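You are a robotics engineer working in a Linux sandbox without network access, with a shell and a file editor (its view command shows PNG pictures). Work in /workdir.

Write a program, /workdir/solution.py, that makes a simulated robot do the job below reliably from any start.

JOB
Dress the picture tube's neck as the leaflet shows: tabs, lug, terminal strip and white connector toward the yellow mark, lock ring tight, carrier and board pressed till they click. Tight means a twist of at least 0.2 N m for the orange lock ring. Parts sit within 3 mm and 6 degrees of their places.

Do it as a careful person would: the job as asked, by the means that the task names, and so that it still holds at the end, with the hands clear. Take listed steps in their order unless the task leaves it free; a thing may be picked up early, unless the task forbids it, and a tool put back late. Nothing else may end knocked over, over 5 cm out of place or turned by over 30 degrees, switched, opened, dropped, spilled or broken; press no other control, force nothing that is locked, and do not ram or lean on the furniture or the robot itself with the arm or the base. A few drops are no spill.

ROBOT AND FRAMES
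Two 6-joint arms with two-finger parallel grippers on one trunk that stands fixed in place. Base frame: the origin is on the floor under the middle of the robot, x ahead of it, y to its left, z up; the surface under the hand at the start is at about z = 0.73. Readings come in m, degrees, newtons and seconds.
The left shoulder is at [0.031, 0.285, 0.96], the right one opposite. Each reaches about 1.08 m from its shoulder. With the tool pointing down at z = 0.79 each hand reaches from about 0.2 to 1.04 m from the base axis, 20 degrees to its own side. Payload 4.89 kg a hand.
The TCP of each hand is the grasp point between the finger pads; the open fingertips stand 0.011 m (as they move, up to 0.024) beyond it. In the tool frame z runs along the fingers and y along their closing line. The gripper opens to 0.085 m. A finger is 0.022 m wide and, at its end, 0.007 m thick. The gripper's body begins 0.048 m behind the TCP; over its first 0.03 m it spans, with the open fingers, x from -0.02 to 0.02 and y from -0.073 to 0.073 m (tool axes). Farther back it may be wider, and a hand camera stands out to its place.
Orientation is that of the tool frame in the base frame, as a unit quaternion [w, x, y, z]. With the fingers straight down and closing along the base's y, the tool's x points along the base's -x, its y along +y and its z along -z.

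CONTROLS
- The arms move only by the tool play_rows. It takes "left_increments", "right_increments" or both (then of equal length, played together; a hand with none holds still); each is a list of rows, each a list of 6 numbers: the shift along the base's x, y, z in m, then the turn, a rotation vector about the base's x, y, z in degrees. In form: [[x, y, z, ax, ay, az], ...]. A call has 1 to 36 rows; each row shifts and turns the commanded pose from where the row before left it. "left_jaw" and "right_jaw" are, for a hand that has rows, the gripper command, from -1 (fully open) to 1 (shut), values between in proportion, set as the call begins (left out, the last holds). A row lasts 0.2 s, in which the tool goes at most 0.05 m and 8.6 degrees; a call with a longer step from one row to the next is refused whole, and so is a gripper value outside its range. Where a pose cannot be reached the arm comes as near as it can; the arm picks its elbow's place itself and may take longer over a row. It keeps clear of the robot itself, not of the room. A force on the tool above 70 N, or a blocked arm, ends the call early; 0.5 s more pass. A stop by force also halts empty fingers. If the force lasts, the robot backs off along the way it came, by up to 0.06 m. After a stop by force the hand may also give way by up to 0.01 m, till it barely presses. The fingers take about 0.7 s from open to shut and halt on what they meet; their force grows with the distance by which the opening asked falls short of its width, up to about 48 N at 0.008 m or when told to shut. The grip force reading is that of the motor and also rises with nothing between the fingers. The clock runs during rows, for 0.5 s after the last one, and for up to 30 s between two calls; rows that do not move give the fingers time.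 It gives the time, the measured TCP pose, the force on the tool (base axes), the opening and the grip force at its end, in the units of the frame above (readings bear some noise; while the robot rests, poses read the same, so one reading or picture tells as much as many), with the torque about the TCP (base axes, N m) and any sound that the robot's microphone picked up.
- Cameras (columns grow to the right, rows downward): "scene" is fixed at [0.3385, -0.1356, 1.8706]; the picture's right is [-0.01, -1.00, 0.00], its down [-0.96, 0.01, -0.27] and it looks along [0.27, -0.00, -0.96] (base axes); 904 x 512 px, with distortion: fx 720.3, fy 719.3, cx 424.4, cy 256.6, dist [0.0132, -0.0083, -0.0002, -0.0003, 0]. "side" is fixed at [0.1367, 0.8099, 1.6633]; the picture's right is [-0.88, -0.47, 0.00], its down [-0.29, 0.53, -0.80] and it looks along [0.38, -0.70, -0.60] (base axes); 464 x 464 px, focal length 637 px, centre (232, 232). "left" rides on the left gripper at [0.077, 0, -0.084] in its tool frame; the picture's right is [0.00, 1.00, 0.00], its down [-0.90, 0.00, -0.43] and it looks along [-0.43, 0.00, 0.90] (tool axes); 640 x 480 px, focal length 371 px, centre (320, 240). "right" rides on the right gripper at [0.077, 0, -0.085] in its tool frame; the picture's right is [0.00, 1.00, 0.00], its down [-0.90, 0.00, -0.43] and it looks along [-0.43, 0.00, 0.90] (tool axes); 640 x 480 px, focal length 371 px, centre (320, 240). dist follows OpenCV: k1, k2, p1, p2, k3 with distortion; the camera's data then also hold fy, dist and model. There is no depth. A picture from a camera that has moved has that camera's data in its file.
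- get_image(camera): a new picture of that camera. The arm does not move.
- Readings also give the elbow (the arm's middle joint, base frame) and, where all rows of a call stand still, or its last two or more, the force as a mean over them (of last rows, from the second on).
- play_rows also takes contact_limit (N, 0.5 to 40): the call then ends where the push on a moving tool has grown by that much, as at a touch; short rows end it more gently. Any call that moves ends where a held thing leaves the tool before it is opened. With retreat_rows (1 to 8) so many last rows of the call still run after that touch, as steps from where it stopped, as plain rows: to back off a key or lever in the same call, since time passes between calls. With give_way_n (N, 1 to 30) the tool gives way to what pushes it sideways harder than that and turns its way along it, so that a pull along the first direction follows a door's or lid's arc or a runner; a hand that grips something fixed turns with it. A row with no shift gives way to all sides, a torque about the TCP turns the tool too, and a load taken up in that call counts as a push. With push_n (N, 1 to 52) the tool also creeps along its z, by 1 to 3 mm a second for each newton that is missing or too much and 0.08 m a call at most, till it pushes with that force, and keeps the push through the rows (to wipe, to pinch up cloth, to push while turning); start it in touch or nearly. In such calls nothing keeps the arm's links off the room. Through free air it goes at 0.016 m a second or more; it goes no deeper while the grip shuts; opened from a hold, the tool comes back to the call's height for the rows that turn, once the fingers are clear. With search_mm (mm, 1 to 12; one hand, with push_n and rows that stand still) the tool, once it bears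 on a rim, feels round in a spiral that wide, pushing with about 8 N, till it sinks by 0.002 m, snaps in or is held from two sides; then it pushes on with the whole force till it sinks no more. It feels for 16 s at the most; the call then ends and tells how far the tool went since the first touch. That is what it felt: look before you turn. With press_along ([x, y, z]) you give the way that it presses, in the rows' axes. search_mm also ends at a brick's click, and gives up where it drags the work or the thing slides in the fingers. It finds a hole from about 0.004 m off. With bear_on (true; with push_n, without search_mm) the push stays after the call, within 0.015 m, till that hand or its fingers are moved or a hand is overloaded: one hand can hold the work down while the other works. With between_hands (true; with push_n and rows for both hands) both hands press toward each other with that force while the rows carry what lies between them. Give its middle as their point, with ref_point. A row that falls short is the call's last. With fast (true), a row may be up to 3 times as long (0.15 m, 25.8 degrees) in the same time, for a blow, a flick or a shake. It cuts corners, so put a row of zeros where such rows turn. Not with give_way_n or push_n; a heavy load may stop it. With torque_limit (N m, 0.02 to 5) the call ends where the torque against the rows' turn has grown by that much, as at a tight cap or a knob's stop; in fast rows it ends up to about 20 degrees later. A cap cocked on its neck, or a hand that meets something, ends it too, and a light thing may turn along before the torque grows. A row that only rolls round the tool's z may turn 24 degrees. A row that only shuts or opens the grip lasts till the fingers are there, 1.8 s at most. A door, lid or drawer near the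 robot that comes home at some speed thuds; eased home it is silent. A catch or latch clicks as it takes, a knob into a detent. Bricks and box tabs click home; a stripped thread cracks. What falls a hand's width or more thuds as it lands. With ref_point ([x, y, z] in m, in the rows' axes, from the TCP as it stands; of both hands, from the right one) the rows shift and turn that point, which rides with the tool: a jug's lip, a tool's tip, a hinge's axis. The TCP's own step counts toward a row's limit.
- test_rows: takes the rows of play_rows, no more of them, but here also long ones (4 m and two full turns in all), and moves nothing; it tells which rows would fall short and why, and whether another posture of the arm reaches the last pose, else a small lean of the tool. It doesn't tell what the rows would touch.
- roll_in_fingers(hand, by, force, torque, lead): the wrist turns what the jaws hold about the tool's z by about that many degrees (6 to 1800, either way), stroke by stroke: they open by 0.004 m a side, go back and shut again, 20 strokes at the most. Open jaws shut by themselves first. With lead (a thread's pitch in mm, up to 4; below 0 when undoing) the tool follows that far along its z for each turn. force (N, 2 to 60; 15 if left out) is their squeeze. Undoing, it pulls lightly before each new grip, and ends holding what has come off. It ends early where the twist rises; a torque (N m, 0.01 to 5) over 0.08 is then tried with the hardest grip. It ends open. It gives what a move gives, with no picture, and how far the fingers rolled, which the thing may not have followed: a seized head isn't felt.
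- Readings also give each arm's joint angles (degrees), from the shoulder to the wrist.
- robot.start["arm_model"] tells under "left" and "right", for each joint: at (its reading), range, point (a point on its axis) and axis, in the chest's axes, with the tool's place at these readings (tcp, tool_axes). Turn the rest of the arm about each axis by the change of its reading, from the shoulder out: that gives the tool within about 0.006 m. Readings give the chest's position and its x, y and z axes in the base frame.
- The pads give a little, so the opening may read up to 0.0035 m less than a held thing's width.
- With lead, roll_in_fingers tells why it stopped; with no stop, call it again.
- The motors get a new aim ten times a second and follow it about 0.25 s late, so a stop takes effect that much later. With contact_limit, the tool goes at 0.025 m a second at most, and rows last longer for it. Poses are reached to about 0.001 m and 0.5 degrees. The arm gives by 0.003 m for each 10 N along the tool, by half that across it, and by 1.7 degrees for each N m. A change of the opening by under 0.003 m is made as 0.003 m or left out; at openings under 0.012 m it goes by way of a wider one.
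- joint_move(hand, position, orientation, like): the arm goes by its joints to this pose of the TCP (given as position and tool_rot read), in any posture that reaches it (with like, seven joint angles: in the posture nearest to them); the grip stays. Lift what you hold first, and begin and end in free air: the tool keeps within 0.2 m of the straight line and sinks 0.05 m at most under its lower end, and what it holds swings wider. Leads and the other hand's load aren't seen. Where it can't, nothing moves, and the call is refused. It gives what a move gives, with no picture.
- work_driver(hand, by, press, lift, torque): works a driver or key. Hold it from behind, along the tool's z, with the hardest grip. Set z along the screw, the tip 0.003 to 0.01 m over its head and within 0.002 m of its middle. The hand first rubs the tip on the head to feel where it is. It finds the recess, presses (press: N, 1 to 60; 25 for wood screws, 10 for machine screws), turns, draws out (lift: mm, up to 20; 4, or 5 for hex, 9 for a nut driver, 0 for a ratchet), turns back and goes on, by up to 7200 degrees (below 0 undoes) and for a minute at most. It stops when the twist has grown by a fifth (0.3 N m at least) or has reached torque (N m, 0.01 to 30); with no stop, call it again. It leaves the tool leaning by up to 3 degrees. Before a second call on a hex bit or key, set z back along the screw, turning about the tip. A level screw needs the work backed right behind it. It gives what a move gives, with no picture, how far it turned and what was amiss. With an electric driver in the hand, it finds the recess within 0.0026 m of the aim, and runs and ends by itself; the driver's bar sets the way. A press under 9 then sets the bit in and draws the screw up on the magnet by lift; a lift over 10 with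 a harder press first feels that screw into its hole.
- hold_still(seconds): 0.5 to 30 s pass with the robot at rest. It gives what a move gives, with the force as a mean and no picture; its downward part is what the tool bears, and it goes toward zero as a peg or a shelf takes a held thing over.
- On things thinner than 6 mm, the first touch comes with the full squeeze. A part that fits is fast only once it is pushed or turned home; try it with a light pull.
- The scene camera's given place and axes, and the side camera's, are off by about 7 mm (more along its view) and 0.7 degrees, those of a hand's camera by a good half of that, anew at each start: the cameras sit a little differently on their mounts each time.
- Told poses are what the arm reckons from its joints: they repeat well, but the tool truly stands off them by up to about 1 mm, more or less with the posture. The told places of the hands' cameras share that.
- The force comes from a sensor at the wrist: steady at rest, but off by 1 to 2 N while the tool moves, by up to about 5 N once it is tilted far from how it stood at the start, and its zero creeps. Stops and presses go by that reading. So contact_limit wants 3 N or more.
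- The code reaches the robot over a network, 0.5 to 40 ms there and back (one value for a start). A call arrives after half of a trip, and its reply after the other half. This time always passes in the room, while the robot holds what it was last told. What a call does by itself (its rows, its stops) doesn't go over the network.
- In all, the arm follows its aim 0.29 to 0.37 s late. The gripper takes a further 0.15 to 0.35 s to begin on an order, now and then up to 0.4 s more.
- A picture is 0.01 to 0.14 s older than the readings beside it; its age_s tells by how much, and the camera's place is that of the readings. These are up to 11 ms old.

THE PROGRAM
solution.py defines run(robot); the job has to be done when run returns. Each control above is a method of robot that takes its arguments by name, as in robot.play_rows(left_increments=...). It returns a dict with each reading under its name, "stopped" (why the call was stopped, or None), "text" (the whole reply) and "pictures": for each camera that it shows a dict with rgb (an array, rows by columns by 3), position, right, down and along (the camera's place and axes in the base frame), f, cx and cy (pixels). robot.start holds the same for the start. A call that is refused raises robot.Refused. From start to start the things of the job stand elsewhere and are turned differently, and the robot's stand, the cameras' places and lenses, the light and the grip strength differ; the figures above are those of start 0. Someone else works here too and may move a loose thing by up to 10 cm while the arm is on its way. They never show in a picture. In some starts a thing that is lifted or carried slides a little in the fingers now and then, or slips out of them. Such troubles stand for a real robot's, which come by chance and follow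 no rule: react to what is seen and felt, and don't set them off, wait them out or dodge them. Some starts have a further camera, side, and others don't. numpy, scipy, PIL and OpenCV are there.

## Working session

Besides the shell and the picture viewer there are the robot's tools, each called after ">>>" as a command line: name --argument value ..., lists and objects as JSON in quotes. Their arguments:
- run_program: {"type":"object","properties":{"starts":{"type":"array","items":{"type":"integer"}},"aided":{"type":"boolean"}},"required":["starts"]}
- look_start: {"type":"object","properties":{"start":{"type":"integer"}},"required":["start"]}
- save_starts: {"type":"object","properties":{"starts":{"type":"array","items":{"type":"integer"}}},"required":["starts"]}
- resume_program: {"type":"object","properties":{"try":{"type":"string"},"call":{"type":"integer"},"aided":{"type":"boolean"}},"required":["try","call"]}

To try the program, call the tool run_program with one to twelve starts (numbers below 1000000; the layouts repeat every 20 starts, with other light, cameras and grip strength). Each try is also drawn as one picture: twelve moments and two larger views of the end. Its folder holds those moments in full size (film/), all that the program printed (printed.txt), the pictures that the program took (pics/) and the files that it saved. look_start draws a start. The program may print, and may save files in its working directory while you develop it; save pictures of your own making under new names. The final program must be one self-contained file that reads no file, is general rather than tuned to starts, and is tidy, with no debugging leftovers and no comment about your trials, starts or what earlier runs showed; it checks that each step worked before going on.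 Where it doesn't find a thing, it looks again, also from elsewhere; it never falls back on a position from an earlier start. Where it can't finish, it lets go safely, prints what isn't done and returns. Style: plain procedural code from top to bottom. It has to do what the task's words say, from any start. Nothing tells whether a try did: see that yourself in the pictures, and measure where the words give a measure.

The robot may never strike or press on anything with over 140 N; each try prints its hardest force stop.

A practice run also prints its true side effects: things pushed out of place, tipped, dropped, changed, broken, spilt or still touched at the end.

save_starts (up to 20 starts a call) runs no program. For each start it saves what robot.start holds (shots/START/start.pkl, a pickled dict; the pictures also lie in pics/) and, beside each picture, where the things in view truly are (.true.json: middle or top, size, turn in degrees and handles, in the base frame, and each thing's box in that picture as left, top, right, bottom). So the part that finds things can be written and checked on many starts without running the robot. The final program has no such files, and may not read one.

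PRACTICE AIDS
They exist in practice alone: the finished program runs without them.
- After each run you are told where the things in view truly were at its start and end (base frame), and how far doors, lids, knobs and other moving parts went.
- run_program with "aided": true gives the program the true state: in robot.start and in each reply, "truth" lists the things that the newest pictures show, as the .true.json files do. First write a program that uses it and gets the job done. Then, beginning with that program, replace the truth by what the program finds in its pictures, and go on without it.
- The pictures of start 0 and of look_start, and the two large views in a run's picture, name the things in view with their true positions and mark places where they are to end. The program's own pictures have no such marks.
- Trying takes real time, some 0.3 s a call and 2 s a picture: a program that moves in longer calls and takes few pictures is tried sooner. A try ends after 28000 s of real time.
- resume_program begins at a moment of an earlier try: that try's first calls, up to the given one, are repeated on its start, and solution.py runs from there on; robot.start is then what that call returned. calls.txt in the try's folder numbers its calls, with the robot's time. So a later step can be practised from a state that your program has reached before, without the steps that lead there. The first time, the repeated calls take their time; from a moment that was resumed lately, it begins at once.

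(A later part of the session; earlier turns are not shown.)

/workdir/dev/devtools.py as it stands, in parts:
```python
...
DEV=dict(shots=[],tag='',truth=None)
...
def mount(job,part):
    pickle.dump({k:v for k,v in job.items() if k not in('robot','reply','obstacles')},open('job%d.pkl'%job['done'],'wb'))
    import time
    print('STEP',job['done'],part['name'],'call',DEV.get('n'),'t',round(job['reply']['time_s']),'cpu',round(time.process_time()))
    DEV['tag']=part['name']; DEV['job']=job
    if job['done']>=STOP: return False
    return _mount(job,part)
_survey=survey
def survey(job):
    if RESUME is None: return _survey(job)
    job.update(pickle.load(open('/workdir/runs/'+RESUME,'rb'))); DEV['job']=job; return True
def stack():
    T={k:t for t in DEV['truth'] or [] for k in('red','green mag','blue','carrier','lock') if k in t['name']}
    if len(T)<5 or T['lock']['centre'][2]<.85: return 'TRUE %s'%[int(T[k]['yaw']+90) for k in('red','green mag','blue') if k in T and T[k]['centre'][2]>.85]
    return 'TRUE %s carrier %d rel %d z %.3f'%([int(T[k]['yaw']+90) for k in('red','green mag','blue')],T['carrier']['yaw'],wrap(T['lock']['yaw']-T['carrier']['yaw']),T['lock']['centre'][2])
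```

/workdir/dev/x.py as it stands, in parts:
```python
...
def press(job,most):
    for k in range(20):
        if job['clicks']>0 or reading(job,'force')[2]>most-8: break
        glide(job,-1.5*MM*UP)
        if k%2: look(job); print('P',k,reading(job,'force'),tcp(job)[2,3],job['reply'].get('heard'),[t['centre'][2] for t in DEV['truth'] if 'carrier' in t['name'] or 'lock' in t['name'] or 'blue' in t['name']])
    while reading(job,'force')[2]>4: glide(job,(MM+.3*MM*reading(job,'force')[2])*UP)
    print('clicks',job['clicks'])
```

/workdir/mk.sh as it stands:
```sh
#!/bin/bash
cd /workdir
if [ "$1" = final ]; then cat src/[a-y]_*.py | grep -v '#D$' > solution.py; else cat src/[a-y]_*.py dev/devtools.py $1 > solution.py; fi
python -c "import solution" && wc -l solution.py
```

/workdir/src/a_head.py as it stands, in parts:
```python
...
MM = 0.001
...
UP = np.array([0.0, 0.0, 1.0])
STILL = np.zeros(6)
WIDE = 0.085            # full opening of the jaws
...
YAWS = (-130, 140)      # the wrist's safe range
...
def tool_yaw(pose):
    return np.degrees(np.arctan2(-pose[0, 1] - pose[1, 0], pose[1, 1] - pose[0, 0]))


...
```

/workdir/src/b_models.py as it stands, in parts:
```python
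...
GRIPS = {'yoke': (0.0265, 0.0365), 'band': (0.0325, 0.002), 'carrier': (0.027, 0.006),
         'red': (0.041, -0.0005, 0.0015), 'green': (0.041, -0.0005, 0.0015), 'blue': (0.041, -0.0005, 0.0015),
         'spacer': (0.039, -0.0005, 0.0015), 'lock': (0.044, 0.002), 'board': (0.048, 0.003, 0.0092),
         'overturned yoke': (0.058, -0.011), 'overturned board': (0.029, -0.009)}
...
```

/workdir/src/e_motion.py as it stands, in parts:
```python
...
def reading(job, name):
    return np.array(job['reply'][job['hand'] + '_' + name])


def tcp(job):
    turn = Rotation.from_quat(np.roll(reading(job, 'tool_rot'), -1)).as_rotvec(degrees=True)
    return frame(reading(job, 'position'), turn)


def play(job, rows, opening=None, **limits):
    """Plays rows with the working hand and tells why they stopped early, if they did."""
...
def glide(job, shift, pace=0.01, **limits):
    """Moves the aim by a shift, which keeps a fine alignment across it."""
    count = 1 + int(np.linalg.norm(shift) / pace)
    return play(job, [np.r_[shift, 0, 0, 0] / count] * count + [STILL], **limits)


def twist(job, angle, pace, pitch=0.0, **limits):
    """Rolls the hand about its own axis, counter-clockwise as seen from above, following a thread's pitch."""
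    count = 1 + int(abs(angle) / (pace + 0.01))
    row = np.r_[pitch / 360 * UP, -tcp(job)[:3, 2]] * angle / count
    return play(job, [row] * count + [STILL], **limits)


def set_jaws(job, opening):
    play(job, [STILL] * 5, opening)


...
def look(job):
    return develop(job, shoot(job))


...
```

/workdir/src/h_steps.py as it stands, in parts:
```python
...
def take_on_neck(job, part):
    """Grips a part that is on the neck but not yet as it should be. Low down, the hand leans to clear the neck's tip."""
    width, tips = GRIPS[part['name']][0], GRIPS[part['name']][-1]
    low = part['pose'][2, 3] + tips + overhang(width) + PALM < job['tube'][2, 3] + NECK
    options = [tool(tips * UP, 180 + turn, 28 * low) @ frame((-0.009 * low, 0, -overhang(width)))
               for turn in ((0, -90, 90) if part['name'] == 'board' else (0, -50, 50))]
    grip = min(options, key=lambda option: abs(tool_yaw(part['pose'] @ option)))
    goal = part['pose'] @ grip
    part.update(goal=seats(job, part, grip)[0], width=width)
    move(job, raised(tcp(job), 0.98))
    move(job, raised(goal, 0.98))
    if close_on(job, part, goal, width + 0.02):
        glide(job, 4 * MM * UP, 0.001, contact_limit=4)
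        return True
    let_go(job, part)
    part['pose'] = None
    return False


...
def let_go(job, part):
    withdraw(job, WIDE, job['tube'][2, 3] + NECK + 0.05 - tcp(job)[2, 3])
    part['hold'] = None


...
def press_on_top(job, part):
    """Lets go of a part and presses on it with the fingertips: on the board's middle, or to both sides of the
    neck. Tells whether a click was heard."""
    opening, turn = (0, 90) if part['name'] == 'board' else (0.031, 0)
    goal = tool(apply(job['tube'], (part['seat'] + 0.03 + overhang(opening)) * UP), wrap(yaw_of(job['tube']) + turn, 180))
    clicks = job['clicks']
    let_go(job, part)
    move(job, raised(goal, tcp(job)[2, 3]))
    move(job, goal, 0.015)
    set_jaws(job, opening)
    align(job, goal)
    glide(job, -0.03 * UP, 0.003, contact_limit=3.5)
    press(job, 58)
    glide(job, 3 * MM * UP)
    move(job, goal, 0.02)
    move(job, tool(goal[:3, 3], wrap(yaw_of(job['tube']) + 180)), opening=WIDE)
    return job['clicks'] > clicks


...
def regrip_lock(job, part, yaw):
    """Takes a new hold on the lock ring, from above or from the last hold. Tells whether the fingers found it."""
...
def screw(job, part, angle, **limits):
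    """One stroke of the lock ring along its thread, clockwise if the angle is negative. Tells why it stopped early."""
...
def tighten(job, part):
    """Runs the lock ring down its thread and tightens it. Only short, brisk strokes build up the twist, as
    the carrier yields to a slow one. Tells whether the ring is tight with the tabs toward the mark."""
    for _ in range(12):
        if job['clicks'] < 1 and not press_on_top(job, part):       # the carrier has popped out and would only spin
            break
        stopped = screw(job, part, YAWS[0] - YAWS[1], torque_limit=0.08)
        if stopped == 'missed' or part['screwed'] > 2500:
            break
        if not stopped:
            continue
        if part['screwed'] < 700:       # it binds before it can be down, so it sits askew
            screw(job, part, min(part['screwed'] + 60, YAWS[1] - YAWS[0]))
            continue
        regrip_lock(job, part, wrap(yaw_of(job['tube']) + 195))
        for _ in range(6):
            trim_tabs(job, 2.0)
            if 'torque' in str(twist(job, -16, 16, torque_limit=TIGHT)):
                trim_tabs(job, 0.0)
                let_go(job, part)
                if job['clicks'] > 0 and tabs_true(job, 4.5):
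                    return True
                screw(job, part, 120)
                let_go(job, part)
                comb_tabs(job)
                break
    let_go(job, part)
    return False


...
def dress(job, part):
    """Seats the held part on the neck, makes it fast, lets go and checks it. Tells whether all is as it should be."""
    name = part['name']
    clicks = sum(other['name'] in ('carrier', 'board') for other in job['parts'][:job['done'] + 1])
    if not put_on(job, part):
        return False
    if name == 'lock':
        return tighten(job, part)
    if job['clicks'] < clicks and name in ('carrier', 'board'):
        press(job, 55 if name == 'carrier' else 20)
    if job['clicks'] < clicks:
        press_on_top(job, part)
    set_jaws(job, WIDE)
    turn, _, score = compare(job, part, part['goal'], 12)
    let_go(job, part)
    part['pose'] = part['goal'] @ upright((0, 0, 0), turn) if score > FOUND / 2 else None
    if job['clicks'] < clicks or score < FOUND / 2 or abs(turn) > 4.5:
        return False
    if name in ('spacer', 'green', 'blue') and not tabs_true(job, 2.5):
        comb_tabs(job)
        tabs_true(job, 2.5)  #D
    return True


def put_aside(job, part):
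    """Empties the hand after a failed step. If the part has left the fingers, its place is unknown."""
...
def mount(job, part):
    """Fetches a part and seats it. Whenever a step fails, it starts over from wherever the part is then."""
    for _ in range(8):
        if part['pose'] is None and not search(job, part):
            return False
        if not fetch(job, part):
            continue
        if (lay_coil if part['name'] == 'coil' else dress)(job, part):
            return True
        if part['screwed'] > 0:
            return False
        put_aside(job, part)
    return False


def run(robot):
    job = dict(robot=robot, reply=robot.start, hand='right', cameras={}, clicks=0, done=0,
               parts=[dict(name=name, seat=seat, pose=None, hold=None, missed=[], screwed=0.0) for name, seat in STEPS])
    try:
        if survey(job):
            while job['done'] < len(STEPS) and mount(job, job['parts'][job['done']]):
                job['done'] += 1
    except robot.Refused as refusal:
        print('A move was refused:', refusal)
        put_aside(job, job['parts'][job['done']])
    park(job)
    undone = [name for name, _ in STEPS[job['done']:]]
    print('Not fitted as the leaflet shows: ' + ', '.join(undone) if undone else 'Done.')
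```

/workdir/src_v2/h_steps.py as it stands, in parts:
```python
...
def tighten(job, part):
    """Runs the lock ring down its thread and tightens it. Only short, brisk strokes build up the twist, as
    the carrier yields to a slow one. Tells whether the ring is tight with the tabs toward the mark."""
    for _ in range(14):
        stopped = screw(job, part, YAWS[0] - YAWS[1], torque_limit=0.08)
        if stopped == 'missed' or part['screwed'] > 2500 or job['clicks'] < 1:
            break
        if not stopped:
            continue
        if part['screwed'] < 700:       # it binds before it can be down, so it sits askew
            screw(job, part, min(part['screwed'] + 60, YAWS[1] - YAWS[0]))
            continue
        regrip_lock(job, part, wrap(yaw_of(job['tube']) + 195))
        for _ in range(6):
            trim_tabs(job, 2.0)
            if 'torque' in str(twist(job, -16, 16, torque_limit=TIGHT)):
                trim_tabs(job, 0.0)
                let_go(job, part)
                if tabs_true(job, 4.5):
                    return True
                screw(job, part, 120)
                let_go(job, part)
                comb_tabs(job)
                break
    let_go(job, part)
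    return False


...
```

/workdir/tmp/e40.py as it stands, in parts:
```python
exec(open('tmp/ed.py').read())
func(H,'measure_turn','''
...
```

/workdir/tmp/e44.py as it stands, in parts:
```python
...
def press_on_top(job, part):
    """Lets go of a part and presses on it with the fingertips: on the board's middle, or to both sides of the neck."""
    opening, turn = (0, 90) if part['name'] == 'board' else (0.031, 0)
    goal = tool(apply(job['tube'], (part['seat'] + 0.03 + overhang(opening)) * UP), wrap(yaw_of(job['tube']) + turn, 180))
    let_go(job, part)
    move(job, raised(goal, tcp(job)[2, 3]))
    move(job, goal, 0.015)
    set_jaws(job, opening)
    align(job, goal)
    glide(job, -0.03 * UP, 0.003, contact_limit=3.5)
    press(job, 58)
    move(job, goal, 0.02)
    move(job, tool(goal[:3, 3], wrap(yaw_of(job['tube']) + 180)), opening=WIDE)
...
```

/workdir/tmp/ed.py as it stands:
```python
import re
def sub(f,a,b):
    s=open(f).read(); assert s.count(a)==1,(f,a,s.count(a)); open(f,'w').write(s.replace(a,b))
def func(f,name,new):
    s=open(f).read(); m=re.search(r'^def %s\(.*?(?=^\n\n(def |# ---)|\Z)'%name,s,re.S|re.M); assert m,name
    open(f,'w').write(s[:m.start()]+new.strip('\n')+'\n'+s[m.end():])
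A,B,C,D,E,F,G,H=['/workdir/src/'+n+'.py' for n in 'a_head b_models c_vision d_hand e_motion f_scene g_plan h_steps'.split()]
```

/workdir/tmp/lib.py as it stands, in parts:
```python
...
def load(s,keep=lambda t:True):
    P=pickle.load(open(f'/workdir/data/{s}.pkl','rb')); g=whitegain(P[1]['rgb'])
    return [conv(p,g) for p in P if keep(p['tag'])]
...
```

```bash
cd /workdir && cat > tmp/e47.py <<'EOF'
exec(open('tmp/ed.py').read())
sub(H,"""        if job['clicks'] < 1 and not press_on_top(job, part):       # the carrier has popped out and would only spin
            break
""","")
sub(H,"        if stopped == 'missed' or part['screwed'] > 2500:","        if stopped == 'missed' or part['screwed'] > 2500 or job['clicks'] < 1:")
sub(H,'''on the board's middle, or to both sides of the
    neck. Tells whether a click was heard."""
''','''on the board's middle, or to both sides of the neck."""
''')
sub(H,"""    clicks = job['clicks']
    let_go(job, part)
""","""    let_go(job, part)
""")
sub(H,"    return job['clicks'] > clicks\n","")
sub(H,"""        return tighten(job, part)
    if job['clicks'] < clicks and name in ('carrier', 'board'):
""","""        return job['clicks'] >= clicks and tighten(job, part)
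    if job['clicks'] < clicks:
""")
sub(H,"""            return False
        put_aside(job, part)
""","""            return False
        put_aside(job, part)
        if part['name'] == 'lock' and job['clicks'] < 1:        # the carrier has popped out of its catch and would only spin
            press_on_top(job, job['parts'][job['done'] - 1])
""")
sub(H,"""    press(job, 58)
    glide(job, 3 * MM * UP)
""","""    press(job, 58)
    glide(job, 3 * MM * UP)
""")
EOF
python tmp/e47.py; sed -i '/^_press=press/,$d; s/STOP=10/STOP=99/' dev/x.py; cat >> dev/x.py <<'EOF'
_ns=note_slide
def note_slide(job,part):
    if not part.get('tested') and job['done']==10:
        part['tested']=1; twist(job,12,8)
        glide(job,-.012*UP); set_jaws(job,WIDE); print('TEST DROP',DEV['n']); return
    _ns(job,part)
EOF
./mk.sh dev/x.py; rm -rf src_v3; cp -r src src_v3
```

```text
1606 solution.py
```

>>> resume_program --try "021_start25" --call 392 --aided true

```text
start 25: the program ran to its end; ended at 1160 s after 454 calls; force stops 0; side effects: none; picture: runs/040_start25/film.png
truly, at the start (base frame, m): black degaussing coil middle [0.859, -0.445, 0.741], turned 11.0 degrees; copper deflection yoke middle [0.76, 0.005, 0.752], turned -20.0 degrees; steel clamp band middle [0.596, 0.03, 0.756], turned -130.0 degrees; red magnet ring middle [0.677, -0.322, 0.754], turned -40.0 degrees; white spacer ring middle [0.599, 0.103, 0.754], turned -90.0 degrees; green magnet ring middle [0.675, 0.024, 0.754], turned -65.0 degrees; white spacer ring middle [0.681, -0.393, 0.754], turned -90.0 degrees; blue magnet ring middle [0.594, -0.313, 0.754], turned -125.0 degrees; black ring carrier middle [0.681, 0.103, 0.771], turned 90.0 degrees; orange lock ring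 middle [0.599, -0.393, 0.757], turned 90.0 degrees; green neck board middle [0.765, 0.1, 0.74], turned -70.0 degrees
truly, at the end (base frame, m): black degaussing coil middle [0.681, -0.144, 0.777], turned -91.0 degrees; copper deflection yoke middle [0.68, -0.145, 0.833], turned -90.0 degrees; steel clamp band middle [0.676, -0.145, 0.849], turned -91.0 degrees; red magnet ring middle [0.566, -0.041, 0.736], turned 69.0 degrees; white spacer ring middle [0.56, -0.039, 0.741], turned 69.0 degrees; green magnet ring middle [0.567, -0.041, 0.746], turned 68.0 degrees; white spacer ring middle [0.56, -0.039, 0.751], turned 61.0 degrees; blue magnet ring middle [0.566, -0.041, 0.756], turned 68.0 degrees; black ring carrier middle [0.56, -0.039, 0.749], turned -110.0 degrees; orange lock ring middle [0.56, -0.039, 0.768], turned -135.0 degrees; green neck board middle [0.765, 0.1, 0.74], turned -70.0 degrees; folded teal t-shirt middle [0.533, 0.383, 0.759], turned -89.0 degrees; folded teal t-shirt middle [0.541, 0.386, 0.739], turned -91.0 degrees
 0.0105 sank 0.0102
  inspect lock right E[ 0.2 -0.5  1.9] 0.0 tilt 0/0 [0.75, 0.75] [(0.804, -55), (0.804, 0)]
  plan cost 0.02 0.06 [0.    0.    0.024]
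  take lock yaw 7 lean 0 off [ 0.1 -0.9 -0.1] 
  turn lock -0.0 seen [ 0.7 -0.3 -1. ] belief 0.63 err E[ 0.5 -0.4  1.7] 0.0 tilt 0/1
  down lock 6.2 [0.7 0.3 0.6]
  press 0 [-0.5  0.4 -0.2] 0.0105 sank 0.0109
  inspect lock right E[ 0.6 -0.3  2.2] 0.0 tilt 1/0 [0.78, 0.77] [(0.817, -55), (0.818, 0)]
  plan cost 0.02 0.06 [0.    0.    0.024]
  take lock yaw -7 lean 1 off [ 0.5  0.6 -0.3] 
  turn lock -0.0 seen [ 0.4 -0.5 -1. ] belief 0.63 err E[ 0.8 -0.5  1.9] 0.0 tilt 0/1
  down lock 6.7 [ 0.1 -0.3  0.5]
  press 0 [ 0.2 -0.1  0.5] 0.0105 sank 0.011
  inspect lock right E[ 0.3 -0.   2.3] 0.0 tilt 1/0 [0.77, 0.75] [(0.817, -55), (0.819, 0)]
  plan cost 0.01 0.06 [ 0.    -0.     0.024]
  take lock yaw 2 lean 1 off [-0.7  0.2 -0.1] 
  turn lock 0.0 seen [ 0.6 -0.4 -1. ] belief 0.63 err E[ 0.5 -0.3  1.9] 0.0 tilt 0/1
  down lock 6.6 [ 0.8 -0.1  1. ]
  press 0 [-0.2  0.  -0.2] 0.0105 sank 0.0105
  inspect lock right E[ 0.5 -0.5  2. ] 0.0 tilt 1/0 [0.78, 0.76] [(0.817, -55), (0.818, 0)]
  plan cost 0.01 0.06 [ 0.    -0.     0.024]
  take lock yaw -4 lean 1 off [ 0.7 -0.4  0.1] 
  turn lock 0.0 seen [ 0.5 -0.2 -1. ] belief 0.63 err E[ 0.5 -0.5  2.7] 0.0 tilt 0/0
  down lock 6.3 [ 0.6 -0.1  1.2]
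  press 0 [-0.5  0.3 -0.5] 0.0105 sank 0.0103
  inspect lock right E[ 0.3 -0.8  2.3] 0.0 tilt 1/0 [0.78, 0.75] [(0.816, -55), (0.817, 0)]
  plan cost 0.01 0.06 [0.    0.    0.024]
  take lock yaw -3 lean 1 off [0.3 0.1 0.2] 
  turn lock 0.0 seen [ 0.4 -0.8 -1. ] belief 0.63 err E[-0.1 -0.5  2.4] 0.0 tilt 0/0
  down lock 6.7 [-0.3  0.   0.5]
  press 0 [ 0.6 -0.3 -0.5] 0.0105 sank 0.0111
  inspect lock right E[0.6 0.1 2.2] 0.0 tilt 1/0 [0.78, 0.75] [(0.817, -55), (0.817, 0)]
  plan cost 0.01 0.06 [ 0.    -0.     0.024]
  take lock yaw 2 lean 1 off [-0.  -0.  -0.2] 
  turn lock -0.0 seen [ 0.4 -0.4 -1. ] belief 0.62 err E[0.2 0.3 2.1] 0.0 tilt 0/1
  down lock 6.8 [ 0.2 -0.1  0.8]
  press 0 [ 0.2 -0.5 -0.2] 0.0105 sank 0.0109
  inspect lock right E[ 0.5 -0.4  1.4] 0.0 tilt 1/0 [0.78, 0.76] [(0.816, -55), (0.818, 0)]
  plan cost 0.01 0.06 [ 0.    -0.     0.024]
  take lock yaw -3 lean 1 off [-0.1 -0.3 -0.4] 
  turn lock -0.0 seen [ 0.  -0.4 -1. ] belief 0.63 err E[0.9 0.  2. ] 0.0 tilt 0/0
  down lock 5.7 [ 0.6 -0.5  0.8]
  press 0 [ 0.6 -0.7 -0.2] 0.0105 sank 0.011
Not fitted as the leaflet shows: lock, board
real 806 cpu 8
.
```

```bash
cd /workdir && for f in runs/02[01]*/printed.txt; do echo $(basename $(dirname $f)) $(grep -h '^tube' $f | grep -o '0\.7[23][0-9]* *\]' | head -1) $(grep -h 'inspect lock' $f | grep -o 'E\[[^]]*\]') $(grep -h 'down lock\|SNAG lock\|EARLY lock\|DRAG lock' $f | cut -c1-45) '| strokes z' $(grep -h stroke $f | sed 's/ *\]/]/' | awk '{print $(NF-1)}' | tr -d ']'); done; grep -hc 'SNAG' runs/02[01]*/printed.txt | tr '\n' ' '; grep -h 'SNAG\|EARLY\|DRAG' runs/02[01]*/printed.txt | awk '{print $1,$2}' | sort | uniq -c
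```

```text
020_start1 0.7291] E[0.4 0.1 0.6] down lock 8.8 [-0.3 -0.4 0. ] | strokes z 0.4 0.3 0.6 0.5 2.7 0.2
020_start12 0.73 ] E[0.1 0.1 0.5] down lock 4.9 [ 0.3 -1.1 1.1] | strokes z 1. -0.5 -0.2 -0.2
020_start14 0.7301] E[-0.2 0.4 0.7] down lock 5.2 [1.1 0.6 0.7] | strokes z 0.6 0.4 1.2 0.
020_start17 0.7299] E[-0.3 -0.7 0.7] down lock 5.4 [0.4 0. 0.5] | strokes z 0. 0.6 0.6 0.1
020_start18 0.7307] E[0.6 0.4 1.2] down lock 5.3 [-0.6 0.8 0.2] | strokes z 0.1 -0.1 0.3 0.3
020_start2 0.7298] E[-0.1 0.3 0.7] down lock 5.3 [-0.2 -0.2 0.6] | strokes z 0.4 0.2 -0.2 -0.5 0.7
020_start4 0.7296] E[0.4 0.3 0.5] down lock 5.6 [-0.2 0.8 0.9] | strokes z 0.3 0.1 0. 0.2 5.4 0.1
020_start8 0.7301] E[0.2 0.2 0.9] down lock 5.4 [-0.3 -0.5 0.5] | strokes z -0.3 -0.2 0.1 0.2 3.6 0.9
021_start25 0.7312] E[ 0.2 -0.3 2.4] down lock 5.7 [-0.2 -0.5 0.9] | strokes z 1.6 0.1 0. -0.1
021_start26 0.729 ] E[-0.2 -0.2 0.5] down lock 5.9 [ 0.1 -0.3 1.7] | strokes z 0.7 0.8 1.2 0.9
021_start29 0.7295] E[ 0.1 -0.2 1.1] down lock 6.1 [ 1.6 -0.3 0.9] | strokes z 0.9 0.6 -0.1 0.
021_start30 0.7289] E[ 0.3 -0.4 -0.3] down lock 5.8 [0.5 0. 1.1] | strokes z 0.8 0.5 0.3 0.5
021_start33 0.7303] E[ 0.2 -0.3 1. ] down lock 5.3 [ 0.1 -0.3 1.2] | strokes z 0.7 -0.1 0.4 0.2
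021_start35 0.7295] E[-0.1 0.4 0.9] down lock 4.9 [-1.8 -1.9 0.5] | strokes z 0.9 1.4 1.3 1.1
021_start36 0.7301] E[ 0.5 -0.1 1.1] down lock 5.7 [0.1 0.2 1.4] | strokes z 0.5 0.7 0.2 0.3
021_start39 0.7296] E[0. 0.1 0.4] down lock 5.5 [0.4 0.8 0.7] | strokes z -0.7 -0.1 -0.5 -0.4
15 0 19 1 3 1 0 1 1 0 0 0 0 1 21 1       4 EARLY board
      1 SNAG band
     21 SNAG board
     22 SNAG carrier
      1 SNAG red
      3 SNAG spacer
     16 SNAG yoke
```

```bash
cd /workdir && cat > tmp/e48.py <<'EOF'
exec(open('tmp/ed.py').read())
sub(H,"        return job['clicks'] >= clicks and tighten(job, part)\n","        return tighten(job, part)\n")
sub(H,"""        if part['name'] == 'lock' and job['clicks'] < 1:        # the carrier has popped out of its catch and would only spin
            press_on_top(job, job['parts'][job['done'] - 1])
""","")
sub(H,"""    for _ in range(12):
        stopped = screw(job, part, YAWS[0] - YAWS[1], torque_limit=0.08)
        if stopped == 'missed' or part['screwed'] > 2500 or job['clicks'] < 1:
""","""    part['threaded'] = True
    for _ in range(12):
        if job['clicks'] < 1 or part['screwed'] > 2500:     # a carrier that is out of its catch only spins along
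            break
        stopped = screw(job, part, YAWS[0] - YAWS[1], torque_limit=0.08)
        if stopped == 'missed':
""")
sub(H,"        if part['screwed'] > 0:\n","        if part['threaded']:        # lifting it would pull the carrier off\n")
sub(H,"missed=[], screwed=0.0)","missed=[], threaded=False, screwed=0.0)")
EOF
python tmp/e48.py; grep -h -A24 'STEP 1 ' runs/020_start1/printed.txt | cut -c1-110; grep -h '^tube' runs/020_start1/printed.txt runs/020_start14/printed.txt | cut -c1-60; grep -h -A25 'STEP 3 ' runs/020_start14/printed.txt | cut -c1-110
```

```text
STEP 1 yoke call 80 t 151 cpu 51
  inspect yoke right E[ 0.5  0.5 -0.2] -0.2 tilt 0/0 [0.56, 0.44] [(0.824, -10), (0.824, 69)]
  plan cost 0.23 0.042499999999999996 [ 0.   -0.    0.06]
  take yoke yaw 70 lean 0 off [ 0.2 -0.5  0.3] 
  turn yoke 0.1 seen [-0.1 -0.1 -0.2] belief 0.44 err E[-0.2  1.  -0.3] 0.4 tilt 0/0
  SNAG yoke 0.0442 [0. 0. 0.] [-0.5  0.4] [-0.2 -0.5 -1.4] [-0.04 -0.01  0.  ] 105
  SNAG yoke 0.0448 [0. 0. 0.] [-0.1 -0.1] [-1.  -0.3 -1. ] [ 0.06 -0.04 -0.02] 109
  SNAG yoke 0.0475 [0.9 0.  0. ] [0.2 0. ] [-0.6 -0.4 -1.3] [0.08 0.06 0.01] 117
  SNAG yoke 0.0474 [-0.9  0.   0. ] [-0.7  0.1] [ 0.4 -0.6 -1.3] [ 0.1  -0.08  0.01] 121
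  SNAG yoke 0.0479 [0.  0.9 0. ] [0.1 0.4] [-1.4 -4.7 -1.3] [ 0.02  0.04 -0.01] 127
  SNAG yoke 0.0478 [-0.  -0.9  0. ] [ 0.1 -0.3] [-2.4  3.9 -1.4] [0.11 0.03 0.01] 135
  SNAG yoke 0.0499 [0.6 0.6 0. ] [0.1 0.5] [-4.4 -3.2 -1.7] [ 0.05  0.04 -0.01] 143
  SNAG yoke 0.0484 [-0.6 -0.6  0. ] [-0.4 -0.5] [ 0.7  3.  -1.6] [ 0.12 -0.03  0.01] 151
  SNAG yoke 0.0432 [-0.6  0.6  0. ] [-0.7  0.3] [ 0.6 -1.  -1. ] [ 0.12 -0.08  0.  ] 156
  SNAG yoke 0.0435 [ 0.6 -0.6  0. ] [ 0.1 -0.1] [ 0.   0.5 -2.1] [ 0.1   0.02 -0.01] 164
  SNAG yoke 0.0341 [1.8 0.  0. ] [ 5.1 -0.3] [-0.6 -0.2 -1.3] [0.1  0.04 0.  ] 172
  SNAG yoke 0.0387 [-1.8  0.   0. ] [-1.9  0. ] [ 0.7 -0.3 -1.2] [0.08 0.   0.01] 177
  SNAG yoke 0.0401 [0.  1.8 0. ] [-1.   0.9] [-1.6 -3.  -0.5] [ 0.03 -0.03  0.  ] 185
  SNAG yoke 0.0433 [-0.  -1.8  0. ] [-0.7 -0.4] [-0.5  1.2 -0.7] [0.07 0.   0.  ] 193
  turn yoke -15.0 seen [ 0.2  0.4 -1.8] belief 0.47 err E[-0.1  0.3  0.8] 0.7 tilt 2/0
  turn yoke -0.5 seen [ 0.2 -0.4 -3.8] belief 0.42 err E[0.1 0.8 1.1] -0.4 tilt 2/0
  down yoke 4.0 [-18.9 -13.6   0.6]
  turn yoke 0.7 seen [-0.7  0.2  1.8] belief 0.46 err E[ 0.7  0.6 -0.9] 0.8 tilt 0/0
STEP 2 band call 210 t 304 cpu 53
  inspect band right E[ 0.5  1.1 -0.2] 0.5 tilt 0/0 [0.72, 0.73] [(0.808, 15), (0.808, -40)]
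tube [ 0.6307 -0.1944  0.7291] [-0.1  0.4  0.8] -179.9 leafl
tube [ 0.6797 -0.1449  0.7301] [ 0.  -0.1  0.7] 180.0 leafle
STEP 3 carrier call 162 t 237 cpu 39
  loose [('carrier', None), ('board', 0.39)]
  on tube carrier 0.14 E[  -5.9 -234.3  100.1] -0.0 tilt 0/0
  inspect carrier right E[0.2 0.2 0.1] 0.0 tilt 0/0 [0.52, 0.54] [(0.839, -55), (0.84, 0)]
  inspect carrier right E[0.4 0.2 0.2] 0.0 tilt 0/0 [0.51, 0.58] [(0.84, -51), (0.84, 4)]
  plan cost 0.0 0.043 [-0.    0.    0.03]
  take carrier yaw 0 lean 0 off [ 0.3 -0.2  0.4] 
  SNAG carrier 0.0528 [0. 0. 0.] [0.3 0.3] [0.2 0.  0.2] [-0.03  0.03  0.01] 211
  SNAG carrier 0.035 [0. 0. 0.] [0.  0.3] [-0.3  0.2  0.1] [-0.04 -0.03  0.  ] 213
  SNAG carrier 0.0341 [0.9 0.  0. ] [ 1.  -0.2] [-0.7  0.1 -0.4] [-0.02 -0.06 -0.02] 217
  SNAG carrier 0.0369 [-0.9  0.   0. ] [-0.3  0.1] [ 0.9  0.  -0.6] [-0.06  0.03 -0.01] 225
  SNAG carrier 0.0387 [0.  0.9 0. ] [0.3 0.1] [-1.8 -5.9 -2.6] [-0.21  0.04  0.01] 233
  SNAG carrier 0.041 [-0.  -0.9  0. ] [ 0.2 -0.6] [-0.1  1.  -0.6] [-0.01  0.07 -0.01] 240
  SNAG carrier 0.0439 [0.6 0.6 0. ] [0.5 0.1] [-1.  -1.3  0. ] [ 0.01 -0.01  0.  ] 248
  SNAG carrier 0.0461 [-0.6 -0.6  0. ] [-0.1 -0.7] [ 5.8  1.5 -2. ] [ 0.   -0.13 -0.02] 256
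  SNAG carrier 0.0495 [-0.6  0.6  0. ] [-0.4  0.2] [ 0.1 -0.7 -0.2] [ 0.    0.   -0.01] 264
  SNAG carrier 0.0514 [ 0.6 -0.6  0. ] [ 0.2 -0.2] [-1.8  4.7 -0.8] [ 0.04 -0.02  0.  ] 272
  SNAG carrier 0.0534 [1.8 0.  0. ] [0.8 0.1] [-0.4  0.8  0.1] [-0.12 -0.02 -0.02] 280
  SNAG carrier 0.0536 [-1.8  0.   0. ] [-1.2  0.6] [0.2 0.  0.3] [ 0.01 -0.14  0.  ] 288
  SNAG carrier 0.0537 [0.  1.8 0. ] [0.8 1.7] [-1.  -0.7  1.4] [-0.01  0.04 -0.01] 296
  SNAG carrier 0.0543 [-0.  -1.8  0. ] [ 0.2 -1.1] [-1.   2.   0.8] [ 0.03 -0.07 -0.01] 304
  SNAG carrier 0.0535 [1.3 1.3 0. ] [1.  1.4] [-0.9 -0.1  0. ] [-0.05 -0.03  0.  ] 307
  SNAG carrier 0.0538 [-1.3 -1.3  0. ] [-0.9 -0.6] [0.  1.1 0.5] [ 0.   -0.01 -0.02] 315
  SNAG carrier 0.0534 [-1.3  1.3  0. ] [-0.4  1.4] [-0.4 -0.3  0.5] [-0.11 -0.05 -0.01] 323
  SNAG carrier 0.0539 [ 1.3 -1.3  0. ] [ 1.4 -0.3] [-0.2  0.5  1.1] [0.   0.07 0.  ] 331
  inspect carrier right E[0.1 0.3 0.3] 0.0 tilt 0/0 [0.57, 0.42] [(0.817, -25), (0.818, 30)]
```

```bash
cd /workdir && cat > dev/x.py <<'EOF'
RESUME='021_start25/job10.pkl'
_fetch=fetch
def fetch(job,part):
    part.setdefault('missed',[]); part.setdefault('threaded',False)
    return _fetch(job,part)
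_ns=note_slide
def note_slide(job,part):
    if not part.get('tested') and job['done']==10:
        part['tested']=1; twist(job,12,8)
        glide(job,-.012*UP); set_jaws(job,WIDE); print('TEST DROP',DEV['n']); return
    _ns(job,part)
EOF
./mk.sh dev/x.py; rm -rf src_v3; cp -r src src_v3
```

```text
1594 solution.py
```

>>> resume_program --try "021_start25" --call 496 --aided true

```text
start 25: the program ran to its end; ended at 918 s after 132 calls; force stops 0; side effects: none; picture: runs/041_start25/film.png
truly, at the start (base frame, m): black degaussing coil middle [0.859, -0.445, 0.741], turned 11.0 degrees; copper deflection yoke middle [0.76, 0.005, 0.752], turned -20.0 degrees; steel clamp band middle [0.596, 0.03, 0.756], turned -130.0 degrees; red magnet ring middle [0.677, -0.322, 0.754], turned -40.0 degrees; white spacer ring middle [0.599, 0.103, 0.754], turned -90.0 degrees; green magnet ring middle [0.675, 0.024, 0.754], turned -65.0 degrees; white spacer ring middle [0.681, -0.393, 0.754], turned -90.0 degrees; blue magnet ring middle [0.594, -0.313, 0.754], turned -125.0 degrees; black ring carrier middle [0.681, 0.103, 0.771], turned 90.0 degrees; orange lock ring middle [0.599, -0.393, 0.757], turned 90.0 degrees; green neck board middle [0.765, 0.1, 0.74], turned -70.0 degrees
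truly, at the end (base frame, m): black degaussing coil middle [0.681, -0.144, 0.777], turned -91.0 degrees; copper deflection yoke middle [0.68, -0.145, 0.833], turned -90.0 degrees; steel clamp band middle [0.676, -0.145, 0.849], turned -91.0 degrees; red magnet ring middle [0.673, -0.145, 0.862], turned -90.0 degrees; white spacer ring middle [0.681, -0.144, 0.867], turned -88.0 degrees; green magnet ring middle [0.673, -0.145, 0.872], turned -91.0 degrees; white spacer ring middle [0.68, -0.145, 0.877], turned -98.0 degrees; blue magnet ring middle [0.674, -0.144, 0.882], turned -90.0 degrees; black ring carrier middle [0.68, -0.145, 0.875], turned 92.0 degrees; orange lock ring middle [0.68, -0.145, 0.889], turned 74.0 degrees; green neck board middle [0.68, -0.145, 0.922], turned -90.0 degrees; folded teal t-shirt middle [0.533, 0.383, 0.759], turned -89.0 degrees; folded teal t-shirt middle [0.541, 0.386, 0.739], turned -91.0 degrees
STEP 10 board call None t 727 cpu 1
  inspect board right E[ 0.1 -0.   1.8] -0.1 tilt 0/0 [0.73, 0.71] [(0.803, -35), (0.802, 20)]
  plan cost 0.07 0.064 [ 0.    -0.     0.024]
  take board yaw 20 lean 0 off [ 1.2 -0.4 -0.5] 
TEST DROP 28
  loose [('board', None)]
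  on tube board 0.55 E[ 0.1 -0.6  2.7] -0.9 tilt 0/0
  take board yaw 15 lean 0 off [-0.4  0.8  0.1] 
   >> 57 ['stopped in row 1 (right hand): the held thing left the tool; the commanded pose is now the measured ']
  gripped 0.0 [-0.1  1.5  1. ] 10
  loose [('board', None)]
  on tube board 0.62 E[ 0.4 -0.4 -0.3] 0.7 tilt 0/0
  take board yaw 24 lean 0 off [0.1 0.6 0.1] 
  down board 0.3 [0.  0.2 1.2]
  press 0 [-3.7 -1.3 21.4] 0.0105 sank 0.0003
  press 1 [-4.5 -1.5 21.3] 0.012 sank 0.0016
  turn board -0.1 seen [-0.1 -0.7 -1. ] belief 0.81 err E[0.6 0.3 1.7] -0.0 tilt 0/0
Done.
real 124 cpu 18
.
```

```bash
cd /workdir && python - <<'EOF'
exec(open('tmp/ed.py').read())
sub(H,"    width, tips = GRIPS[part['name']][0], GRIPS[part['name']][-1]\n","    width, tips = GRIPS[part['name']][0], max(GRIPS[part['name']][1], 1.5 * MM)\n")
EOF
cat > dev/x.py <<'EOF'
def _run(robot):
    job = dict(robot=robot, reply=robot.start)
    job.update(pickle.load(open('/workdir/runs/021_start25/job10.pkl','rb'))); DEV['job']=job
    part=job['parts'][9]
    regrip_lock(job,part,0); look(job); print('start',stack()); play(job,[STILL]*3); t0=reading(job,'ft_torque')[2]
    for sign in (-1,1):
        for lim in (.12,.2,.28,.36,.44):
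            y=tool_yaw(tcp(job)); s=twist(job,sign*16,8 if lim<.25 else 16,torque_limit=lim); t=reading(job,'ft_torque')[2]-t0; look(job)
            print('cw' if sign<0 else 'ccw',lim,'turned %.1f'%(tool_yaw(tcp(job))-y),(s or '')[28:95],'%.2f'%t,stack())
    let_go(job,part)
EOF
./mk.sh dev/x.py
```

```text
1593 solution.py
```

>>> resume_program --try "021_start25" --call 496 --aided true

```text
start 25: the program ran to its end; ended at 741 s after 10 calls; force stops 0; side effects: crt lock is still touched; picture: runs/042_start25/film.png
truly, at the start (base frame, m): black degaussing coil middle [0.859, -0.445, 0.741], turned 11.0 degrees; copper deflection yoke middle [0.76, 0.005, 0.752], turned -20.0 degrees; steel clamp band middle [0.596, 0.03, 0.756], turned -130.0 degrees; red magnet ring middle [0.677, -0.322, 0.754], turned -40.0 degrees; white spacer ring middle [0.599, 0.103, 0.754], turned -90.0 degrees; green magnet ring middle [0.675, 0.024, 0.754], turned -65.0 degrees; white spacer ring middle [0.681, -0.393, 0.754], turned -90.0 degrees; blue magnet ring middle [0.594, -0.313, 0.754], turned -125.0 degrees; black ring carrier middle [0.681, 0.103, 0.771], turned 90.0 degrees; orange lock ring middle [0.599, -0.393, 0.757], turned 90.0 degrees; green neck board middle [0.765, 0.1, 0.74], turned -70.0 degrees
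truly, at the end (base frame, m): black degaussing coil middle [0.681, -0.144, 0.777], turned -91.0 degrees; copper deflection yoke middle [0.68, -0.145, 0.833], turned -90.0 degrees; steel clamp band middle [0.676, -0.145, 0.849], turned -91.0 degrees; red magnet ring middle [0.673, -0.145, 0.862], turned -90.0 degrees; white spacer ring middle [0.681, -0.144, 0.867], turned -88.0 degrees; green magnet ring middle [0.673, -0.145, 0.872], turned -91.0 degrees; white spacer ring middle [0.68, -0.145, 0.877], turned -98.0 degrees; blue magnet ring middle [0.674, -0.144, 0.882], turned -90.0 degrees; black ring carrier middle [0.68, -0.145, 0.875], turned 92.0 degrees; orange lock ring middle [0.68, -0.145, 0.889], turned 74.0 degrees; green neck board middle [0.765, 0.1, 0.74], turned -70.0 degrees; picture tube leaflet middle [0.894, -0.1, 0.863], turned -90.0 degrees; folded teal t-shirt middle [0.533, 0.383, 0.759], turned -89.0 degrees; folded teal t-shirt middle [0.541, 0.386, 0.739], turned -91.0 degrees
Traceback (most recent call last):
  File "solution.py", line 1564, in run
    try: _run(Spy(robot))
         ~~~~^^^^^^^^^^^^
  File "solution.py", line 1588, in _run
    regrip_lock(job,part,0); look(job); print('start',stack()); play(job,[STILL]*3); t0=reading(job,'ft_torque')[2]
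    ~~~~~~~~~~~^^^^^^^^^^^^
  File "solution.py", line 1404, in regrip_lock
    return holding(job, part)
  File "solution.py", line 1021, in holding
    return abs(reading(job, 'gripper_width') - part['width']) < 0.005
                                               ~~~~^^^^^^^^^
KeyError: 'width'

real 9 cpu 0
.
```

```bash
cd /workdir && sed -i "s/    part=job\['parts'\]\[9\]/    part=job['parts'][9]; part['width']=.044/" dev/x.py && ./mk.sh dev/x.py
```

```text
1593 solution.py
```

>>> resume_program --try "021_start25" --call 496 --aided true

```text
start 25: the program ran to its end; ended at 756 s after 34 calls; force stops 0; side effects: none; picture: runs/043_start25/film.png
truly, at the start (base frame, m): black degaussing coil middle [0.859, -0.445, 0.741], turned 11.0 degrees; copper deflection yoke middle [0.76, 0.005, 0.752], turned -20.0 degrees; steel clamp band middle [0.596, 0.03, 0.756], turned -130.0 degrees; red magnet ring middle [0.677, -0.322, 0.754], turned -40.0 degrees; white spacer ring middle [0.599, 0.103, 0.754], turned -90.0 degrees; green magnet ring middle [0.675, 0.024, 0.754], turned -65.0 degrees; white spacer ring middle [0.681, -0.393, 0.754], turned -90.0 degrees; blue magnet ring middle [0.594, -0.313, 0.754], turned -125.0 degrees; black ring carrier middle [0.681, 0.103, 0.771], turned 90.0 degrees; orange lock ring middle [0.599, -0.393, 0.757], turned 90.0 degrees; green neck board middle [0.765, 0.1, 0.74], turned -70.0 degrees
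truly, at the end (base frame, m): black degaussing coil middle [0.681, -0.144, 0.777], turned -91.0 degrees; copper deflection yoke middle [0.68, -0.145, 0.833], turned -90.0 degrees; steel clamp band middle [0.676, -0.145, 0.849], turned -91.0 degrees; red magnet ring middle [0.673, -0.145, 0.862], turned -84.0 degrees; white spacer ring middle [0.681, -0.144, 0.867], turned -82.0 degrees; green magnet ring middle [0.673, -0.146, 0.872], turned -85.0 degrees; white spacer ring middle [0.68, -0.145, 0.877], turned -92.0 degrees; blue magnet ring middle [0.674, -0.145, 0.882], turned -85.0 degrees; black ring carrier middle [0.68, -0.145, 0.875], turned 98.0 degrees; orange lock ring middle [0.68, -0.145, 0.889], turned 89.0 degrees; green neck board middle [0.765, 0.1, 0.74], turned -70.0 degrees; picture tube leaflet middle [0.894, -0.1, 0.863], turned -90.0 degrees; folded teal t-shirt middle [0.533, 0.383, 0.759], turned -89.0 degrees; folded teal t-shirt middle [0.541, 0.386, 0.739], turned -91.0 degrees
start TRUE [0, -1, 0] carrier 92 rel -18 z 0.889
cw 0.12 turned -1.8 ): the torque grew by the amount asked; the commanded pose is now t -0.16 TRUE [0, -1, -1] carrier 92 rel -19 z 0.889
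cw 0.2 turned -0.9 ): the torque grew by the amount asked; the commanded pose is now t -0.09 TRUE [0, 0, 0] carrier 92 rel -20 z 0.889
cw 0.28 turned -1.7 ): the torque grew by the amount asked; the commanded pose is now t -0.17 TRUE [1, 0, 1] carrier 93 rel -22 z 0.889
cw 0.36 turned -2.9 ): the torque grew by the amount asked; the commanded pose is now t -0.45 TRUE [1, 0, 1] carrier 93 rel -25 z 0.889
cw 0.44 turned -1.7 ): the torque grew by the amount asked; the commanded pose is now t -0.36 TRUE [2, 1, 2] carrier 94 rel -28 z 0.889
ccw 0.12 turned 2.9 ): the torque grew by the amount asked; the commanded pose is now t 0.10 TRUE [3, 2, 3] carrier 95 rel -26 z 0.889
ccw 0.2 turned 1.8 ): the torque grew by the amount asked; the commanded pose is now t 0.31 TRUE [3, 2, 2] carrier 95 rel -25 z 0.889
ccw 0.28 turned 1.6 ): the torque grew by the amount asked; the commanded pose is now t 0.40 TRUE [2, 1, 2] carrier 94 rel -22 z 0.889
ccw 0.36 turned 1.6 ): the torque grew by the amount asked; the commanded pose is now t 0.26 TRUE [1, 0, 0] carrier 93 rel -19 z 0.889
ccw 0.44 turned 14.9  -0.03 TRUE [6, 5, 5] carrier 98 rel -9 z 0.889
real 45 cpu 1
.
```

```bash
cd /workdir && for f in runs/02[01]*/printed.txt; do echo $(basename $(dirname $f)) $(sed -n '/STEP 9/,/STEP 10/p' $f | grep -o 'carrier [-0-9]* rel [-0-9]*\|stroke [0-9]* True' | sed 's/carrier //; s/ rel /:/' | tr '\n' ' '); done; cat > dev/x.py <<'EOF'
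def _run(robot):
    job = dict(robot=robot, reply=robot.start)
    job.update(pickle.load(open('/workdir/runs/021_start25/job10.pkl','rb'))); DEV['job']=job
    part=job['parts'][9]; part['width']=.044
    regrip_lock(job,part,0); set_jaws(job,.055); t0=reading(job,'ft_torque')[2]; set_jaws(job,0)
    tq=lambda:'%.2f'%(reading(job,'ft_torque')[2]-t0)
    def st(): look(job); return stack().split('carrier')[1][:-8]
    print('start',tq(),st())
    for a,p in ((4,.7),(-4,.7),(4,.7),(-8,2),(8,.7),(-12,4),(10,.7)):
        twist(job,a,p); r=[tq()]
        for k in range(3): play(job,[STILL]*3); r.append(tq())
        print('slow',a,p,r,st())
    for lim in (.1,.15,.2,.3,.4):
        set_jaws(job,.055); set_jaws(job,0); r=tq(); s=twist(job,-5,.7,torque_limit=lim); print('creep',lim,r,bool(s),tq(),st())
        if not s: break
    for lim in (.3,.45,.6,.8,1.0):
        set_jaws(job,.055); set_jaws(job,0); r=tq(); s=twist(job,-16,16,torque_limit=lim); print('brisk',lim,r,bool(s),tq(),st())
    let_go(job,part)
EOF
./mk.sh dev/x.py
```

```text
020_start1 stroke 1071 True 81:5 85:5 81:-6 84:-6 79:-15 85:-15 82:-22 83:-22 stroke 1015 True 93:24 93:26 93:27 92:13 94:13 92:-1 94:-1 91:-14 93:-13 91:-21 92:-21
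020_start12 stroke 1068 True 84:16 87:16 83:5 87:4 81:-6 87:-6 85:-15 86:-15
020_start14 stroke 1068 True -161:-92 -155:-92 -160:-103 -155:-103 -160:-114 -155:-114 -156:-120 -155:-120
020_start17 stroke 1074 True 92:6 95:6 90:-5 95:-5 90:-15 94:-15 93:-24 94:-24
020_start18 stroke 1068 True 92:11 94:11 90:-1 94:-1 88:-11 94:-11 91:-20 92:-20
020_start2 stroke 958 True 89:118 89:102 89:103 89:87 89:71 89:56 89:39 stroke 970 True 89:11 90:12 86:0 91:-1 85:-10 90:-11 87:-20 88:-20
020_start4 stroke 1064 True 95:13 98:14 95:1 99:1 94:-10 98:-10 95:-20 95:-20 stroke 1028 True 105:6 107:6 103:-6 106:-6 101:-17 106:-17 105:-17 105:-17
020_start8 stroke 1068 True 81:26 85:27 82:14 85:15 80:4 85:4 83:-2 83:-2 stroke 1028 True 94:27 97:29 98:30 95:17 98:17 94:5 97:5 96:-1 97:-2
021_start25 stroke 1072 True 91:10 94:11 90:-1 93:-1 88:-12 93:-11 91:-18 92:-18
021_start26 stroke 1063 True 94:18 96:18 93:5 96:5 91:-6 96:-6 90:-10 95:-10 94:-16 95:-16
021_start29 stroke 1070 True 91:3 96:5 93:-8 96:-8 91:-19 95:-19 93:-29 93:-28
021_start30 stroke 1065 True 84:28 86:27 82:16 86:16 80:6 86:5 83:1 84:1
021_start33 stroke 1063 True 77:36 80:37 77:24 79:25 75:13 79:14 76:8 76:8
021_start35 stroke 1079 True 80:33 84:33 80:22 83:22 78:11 83:11 77:7 83:7 81:2 82:2
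021_start36 stroke 1066 True 84:16 85:16 82:3 84:4 79:-7 84:-7 83:-17 84:-18
021_start39 stroke 1069 True 91:8 95:8 92:-5 94:-4 90:-16 94:-16 92:-26 92:-26
1601 solution.py
```

>>> resume_program --try "021_start25" --call 496 --aided true

```text
start 25: the program ran to its end; ended at 828 s after 74 calls; force stops 0; side effects: none; picture: runs/044_start25/film.png
truly, at the start (base frame, m): black degaussing coil middle [0.859, -0.445, 0.741], turned 11.0 degrees; copper deflection yoke middle [0.76, 0.005, 0.752], turned -20.0 degrees; steel clamp band middle [0.596, 0.03, 0.756], turned -130.0 degrees; red magnet ring middle [0.677, -0.322, 0.754], turned -40.0 degrees; white spacer ring middle [0.599, 0.103, 0.754], turned -90.0 degrees; green magnet ring middle [0.675, 0.024, 0.754], turned -65.0 degrees; white spacer ring middle [0.681, -0.393, 0.754], turned -90.0 degrees; blue magnet ring middle [0.594, -0.313, 0.754], turned -125.0 degrees; black ring carrier middle [0.681, 0.103, 0.771], turned 90.0 degrees; orange lock ring middle [0.599, -0.393, 0.757], turned 90.0 degrees; green neck board middle [0.765, 0.1, 0.74], turned -70.0 degrees
truly, at the end (base frame, m): black degaussing coil middle [0.681, -0.144, 0.777], turned -91.0 degrees; copper deflection yoke middle [0.68, -0.145, 0.833], turned -90.0 degrees; steel clamp band middle [0.676, -0.145, 0.849], turned -91.0 degrees; red magnet ring middle [0.674, -0.144, 0.862], turned -97.0 degrees; white spacer ring middle [0.681, -0.144, 0.867], turned -95.0 degrees; green magnet ring middle [0.673, -0.144, 0.872], turned -98.0 degrees; white spacer ring middle [0.68, -0.145, 0.877], turned -105.0 degrees; blue magnet ring middle [0.674, -0.143, 0.882], turned -98.0 degrees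; black ring carrier middle [0.68, -0.145, 0.875], turned 85.0 degrees; orange lock ring middle [0.68, -0.145, 0.889], turned 42.0 degrees; green neck board middle [0.765, 0.1, 0.74], turned -70.0 degrees; picture tube leaflet middle [0.894, -0.1, 0.863], turned -90.0 degrees; folded teal t-shirt middle [0.533, 0.383, 0.759], turned -89.0 degrees; folded teal t-shirt middle [0.541, 0.386, 0.739], turned -91.0 degrees
start -0.01  92 rel -18
slow 4 0.7 ['-0.04', '-0.03', '-0.03', '-0.04']  96 rel -18
slow -4 0.7 ['0.05', '0.04', '0.04', '0.04']  92 rel -18
slow 4 0.7 ['-0.04', '-0.02', '-0.02', '-0.02']  96 rel -18
slow -8 2 ['0.03', '0.02', '0.02', '0.01']  88 rel -18
slow 8 0.7 ['-0.03', '-0.03', '-0.02', '-0.02']  96 rel -18
slow -12 4 ['0.03', '0.02', '0.02', '0.01']  87 rel -20
slow 10 0.7 ['-0.03', '-0.03', '-0.02', '-0.02']  97 rel -21
creep 0.1 0.01 False 0.06  93 rel -21
brisk 0.3 0.02 True -0.47  92 rel -23
brisk 0.45 0.01 True -0.30  93 rel -27
brisk 0.6 0.02 True -0.43  92 rel -32
brisk 0.8 0.00 True -0.13  89 rel -37
brisk 1.0 0.02 True -0.06  85 rel -43
real 176 cpu 1
.
```

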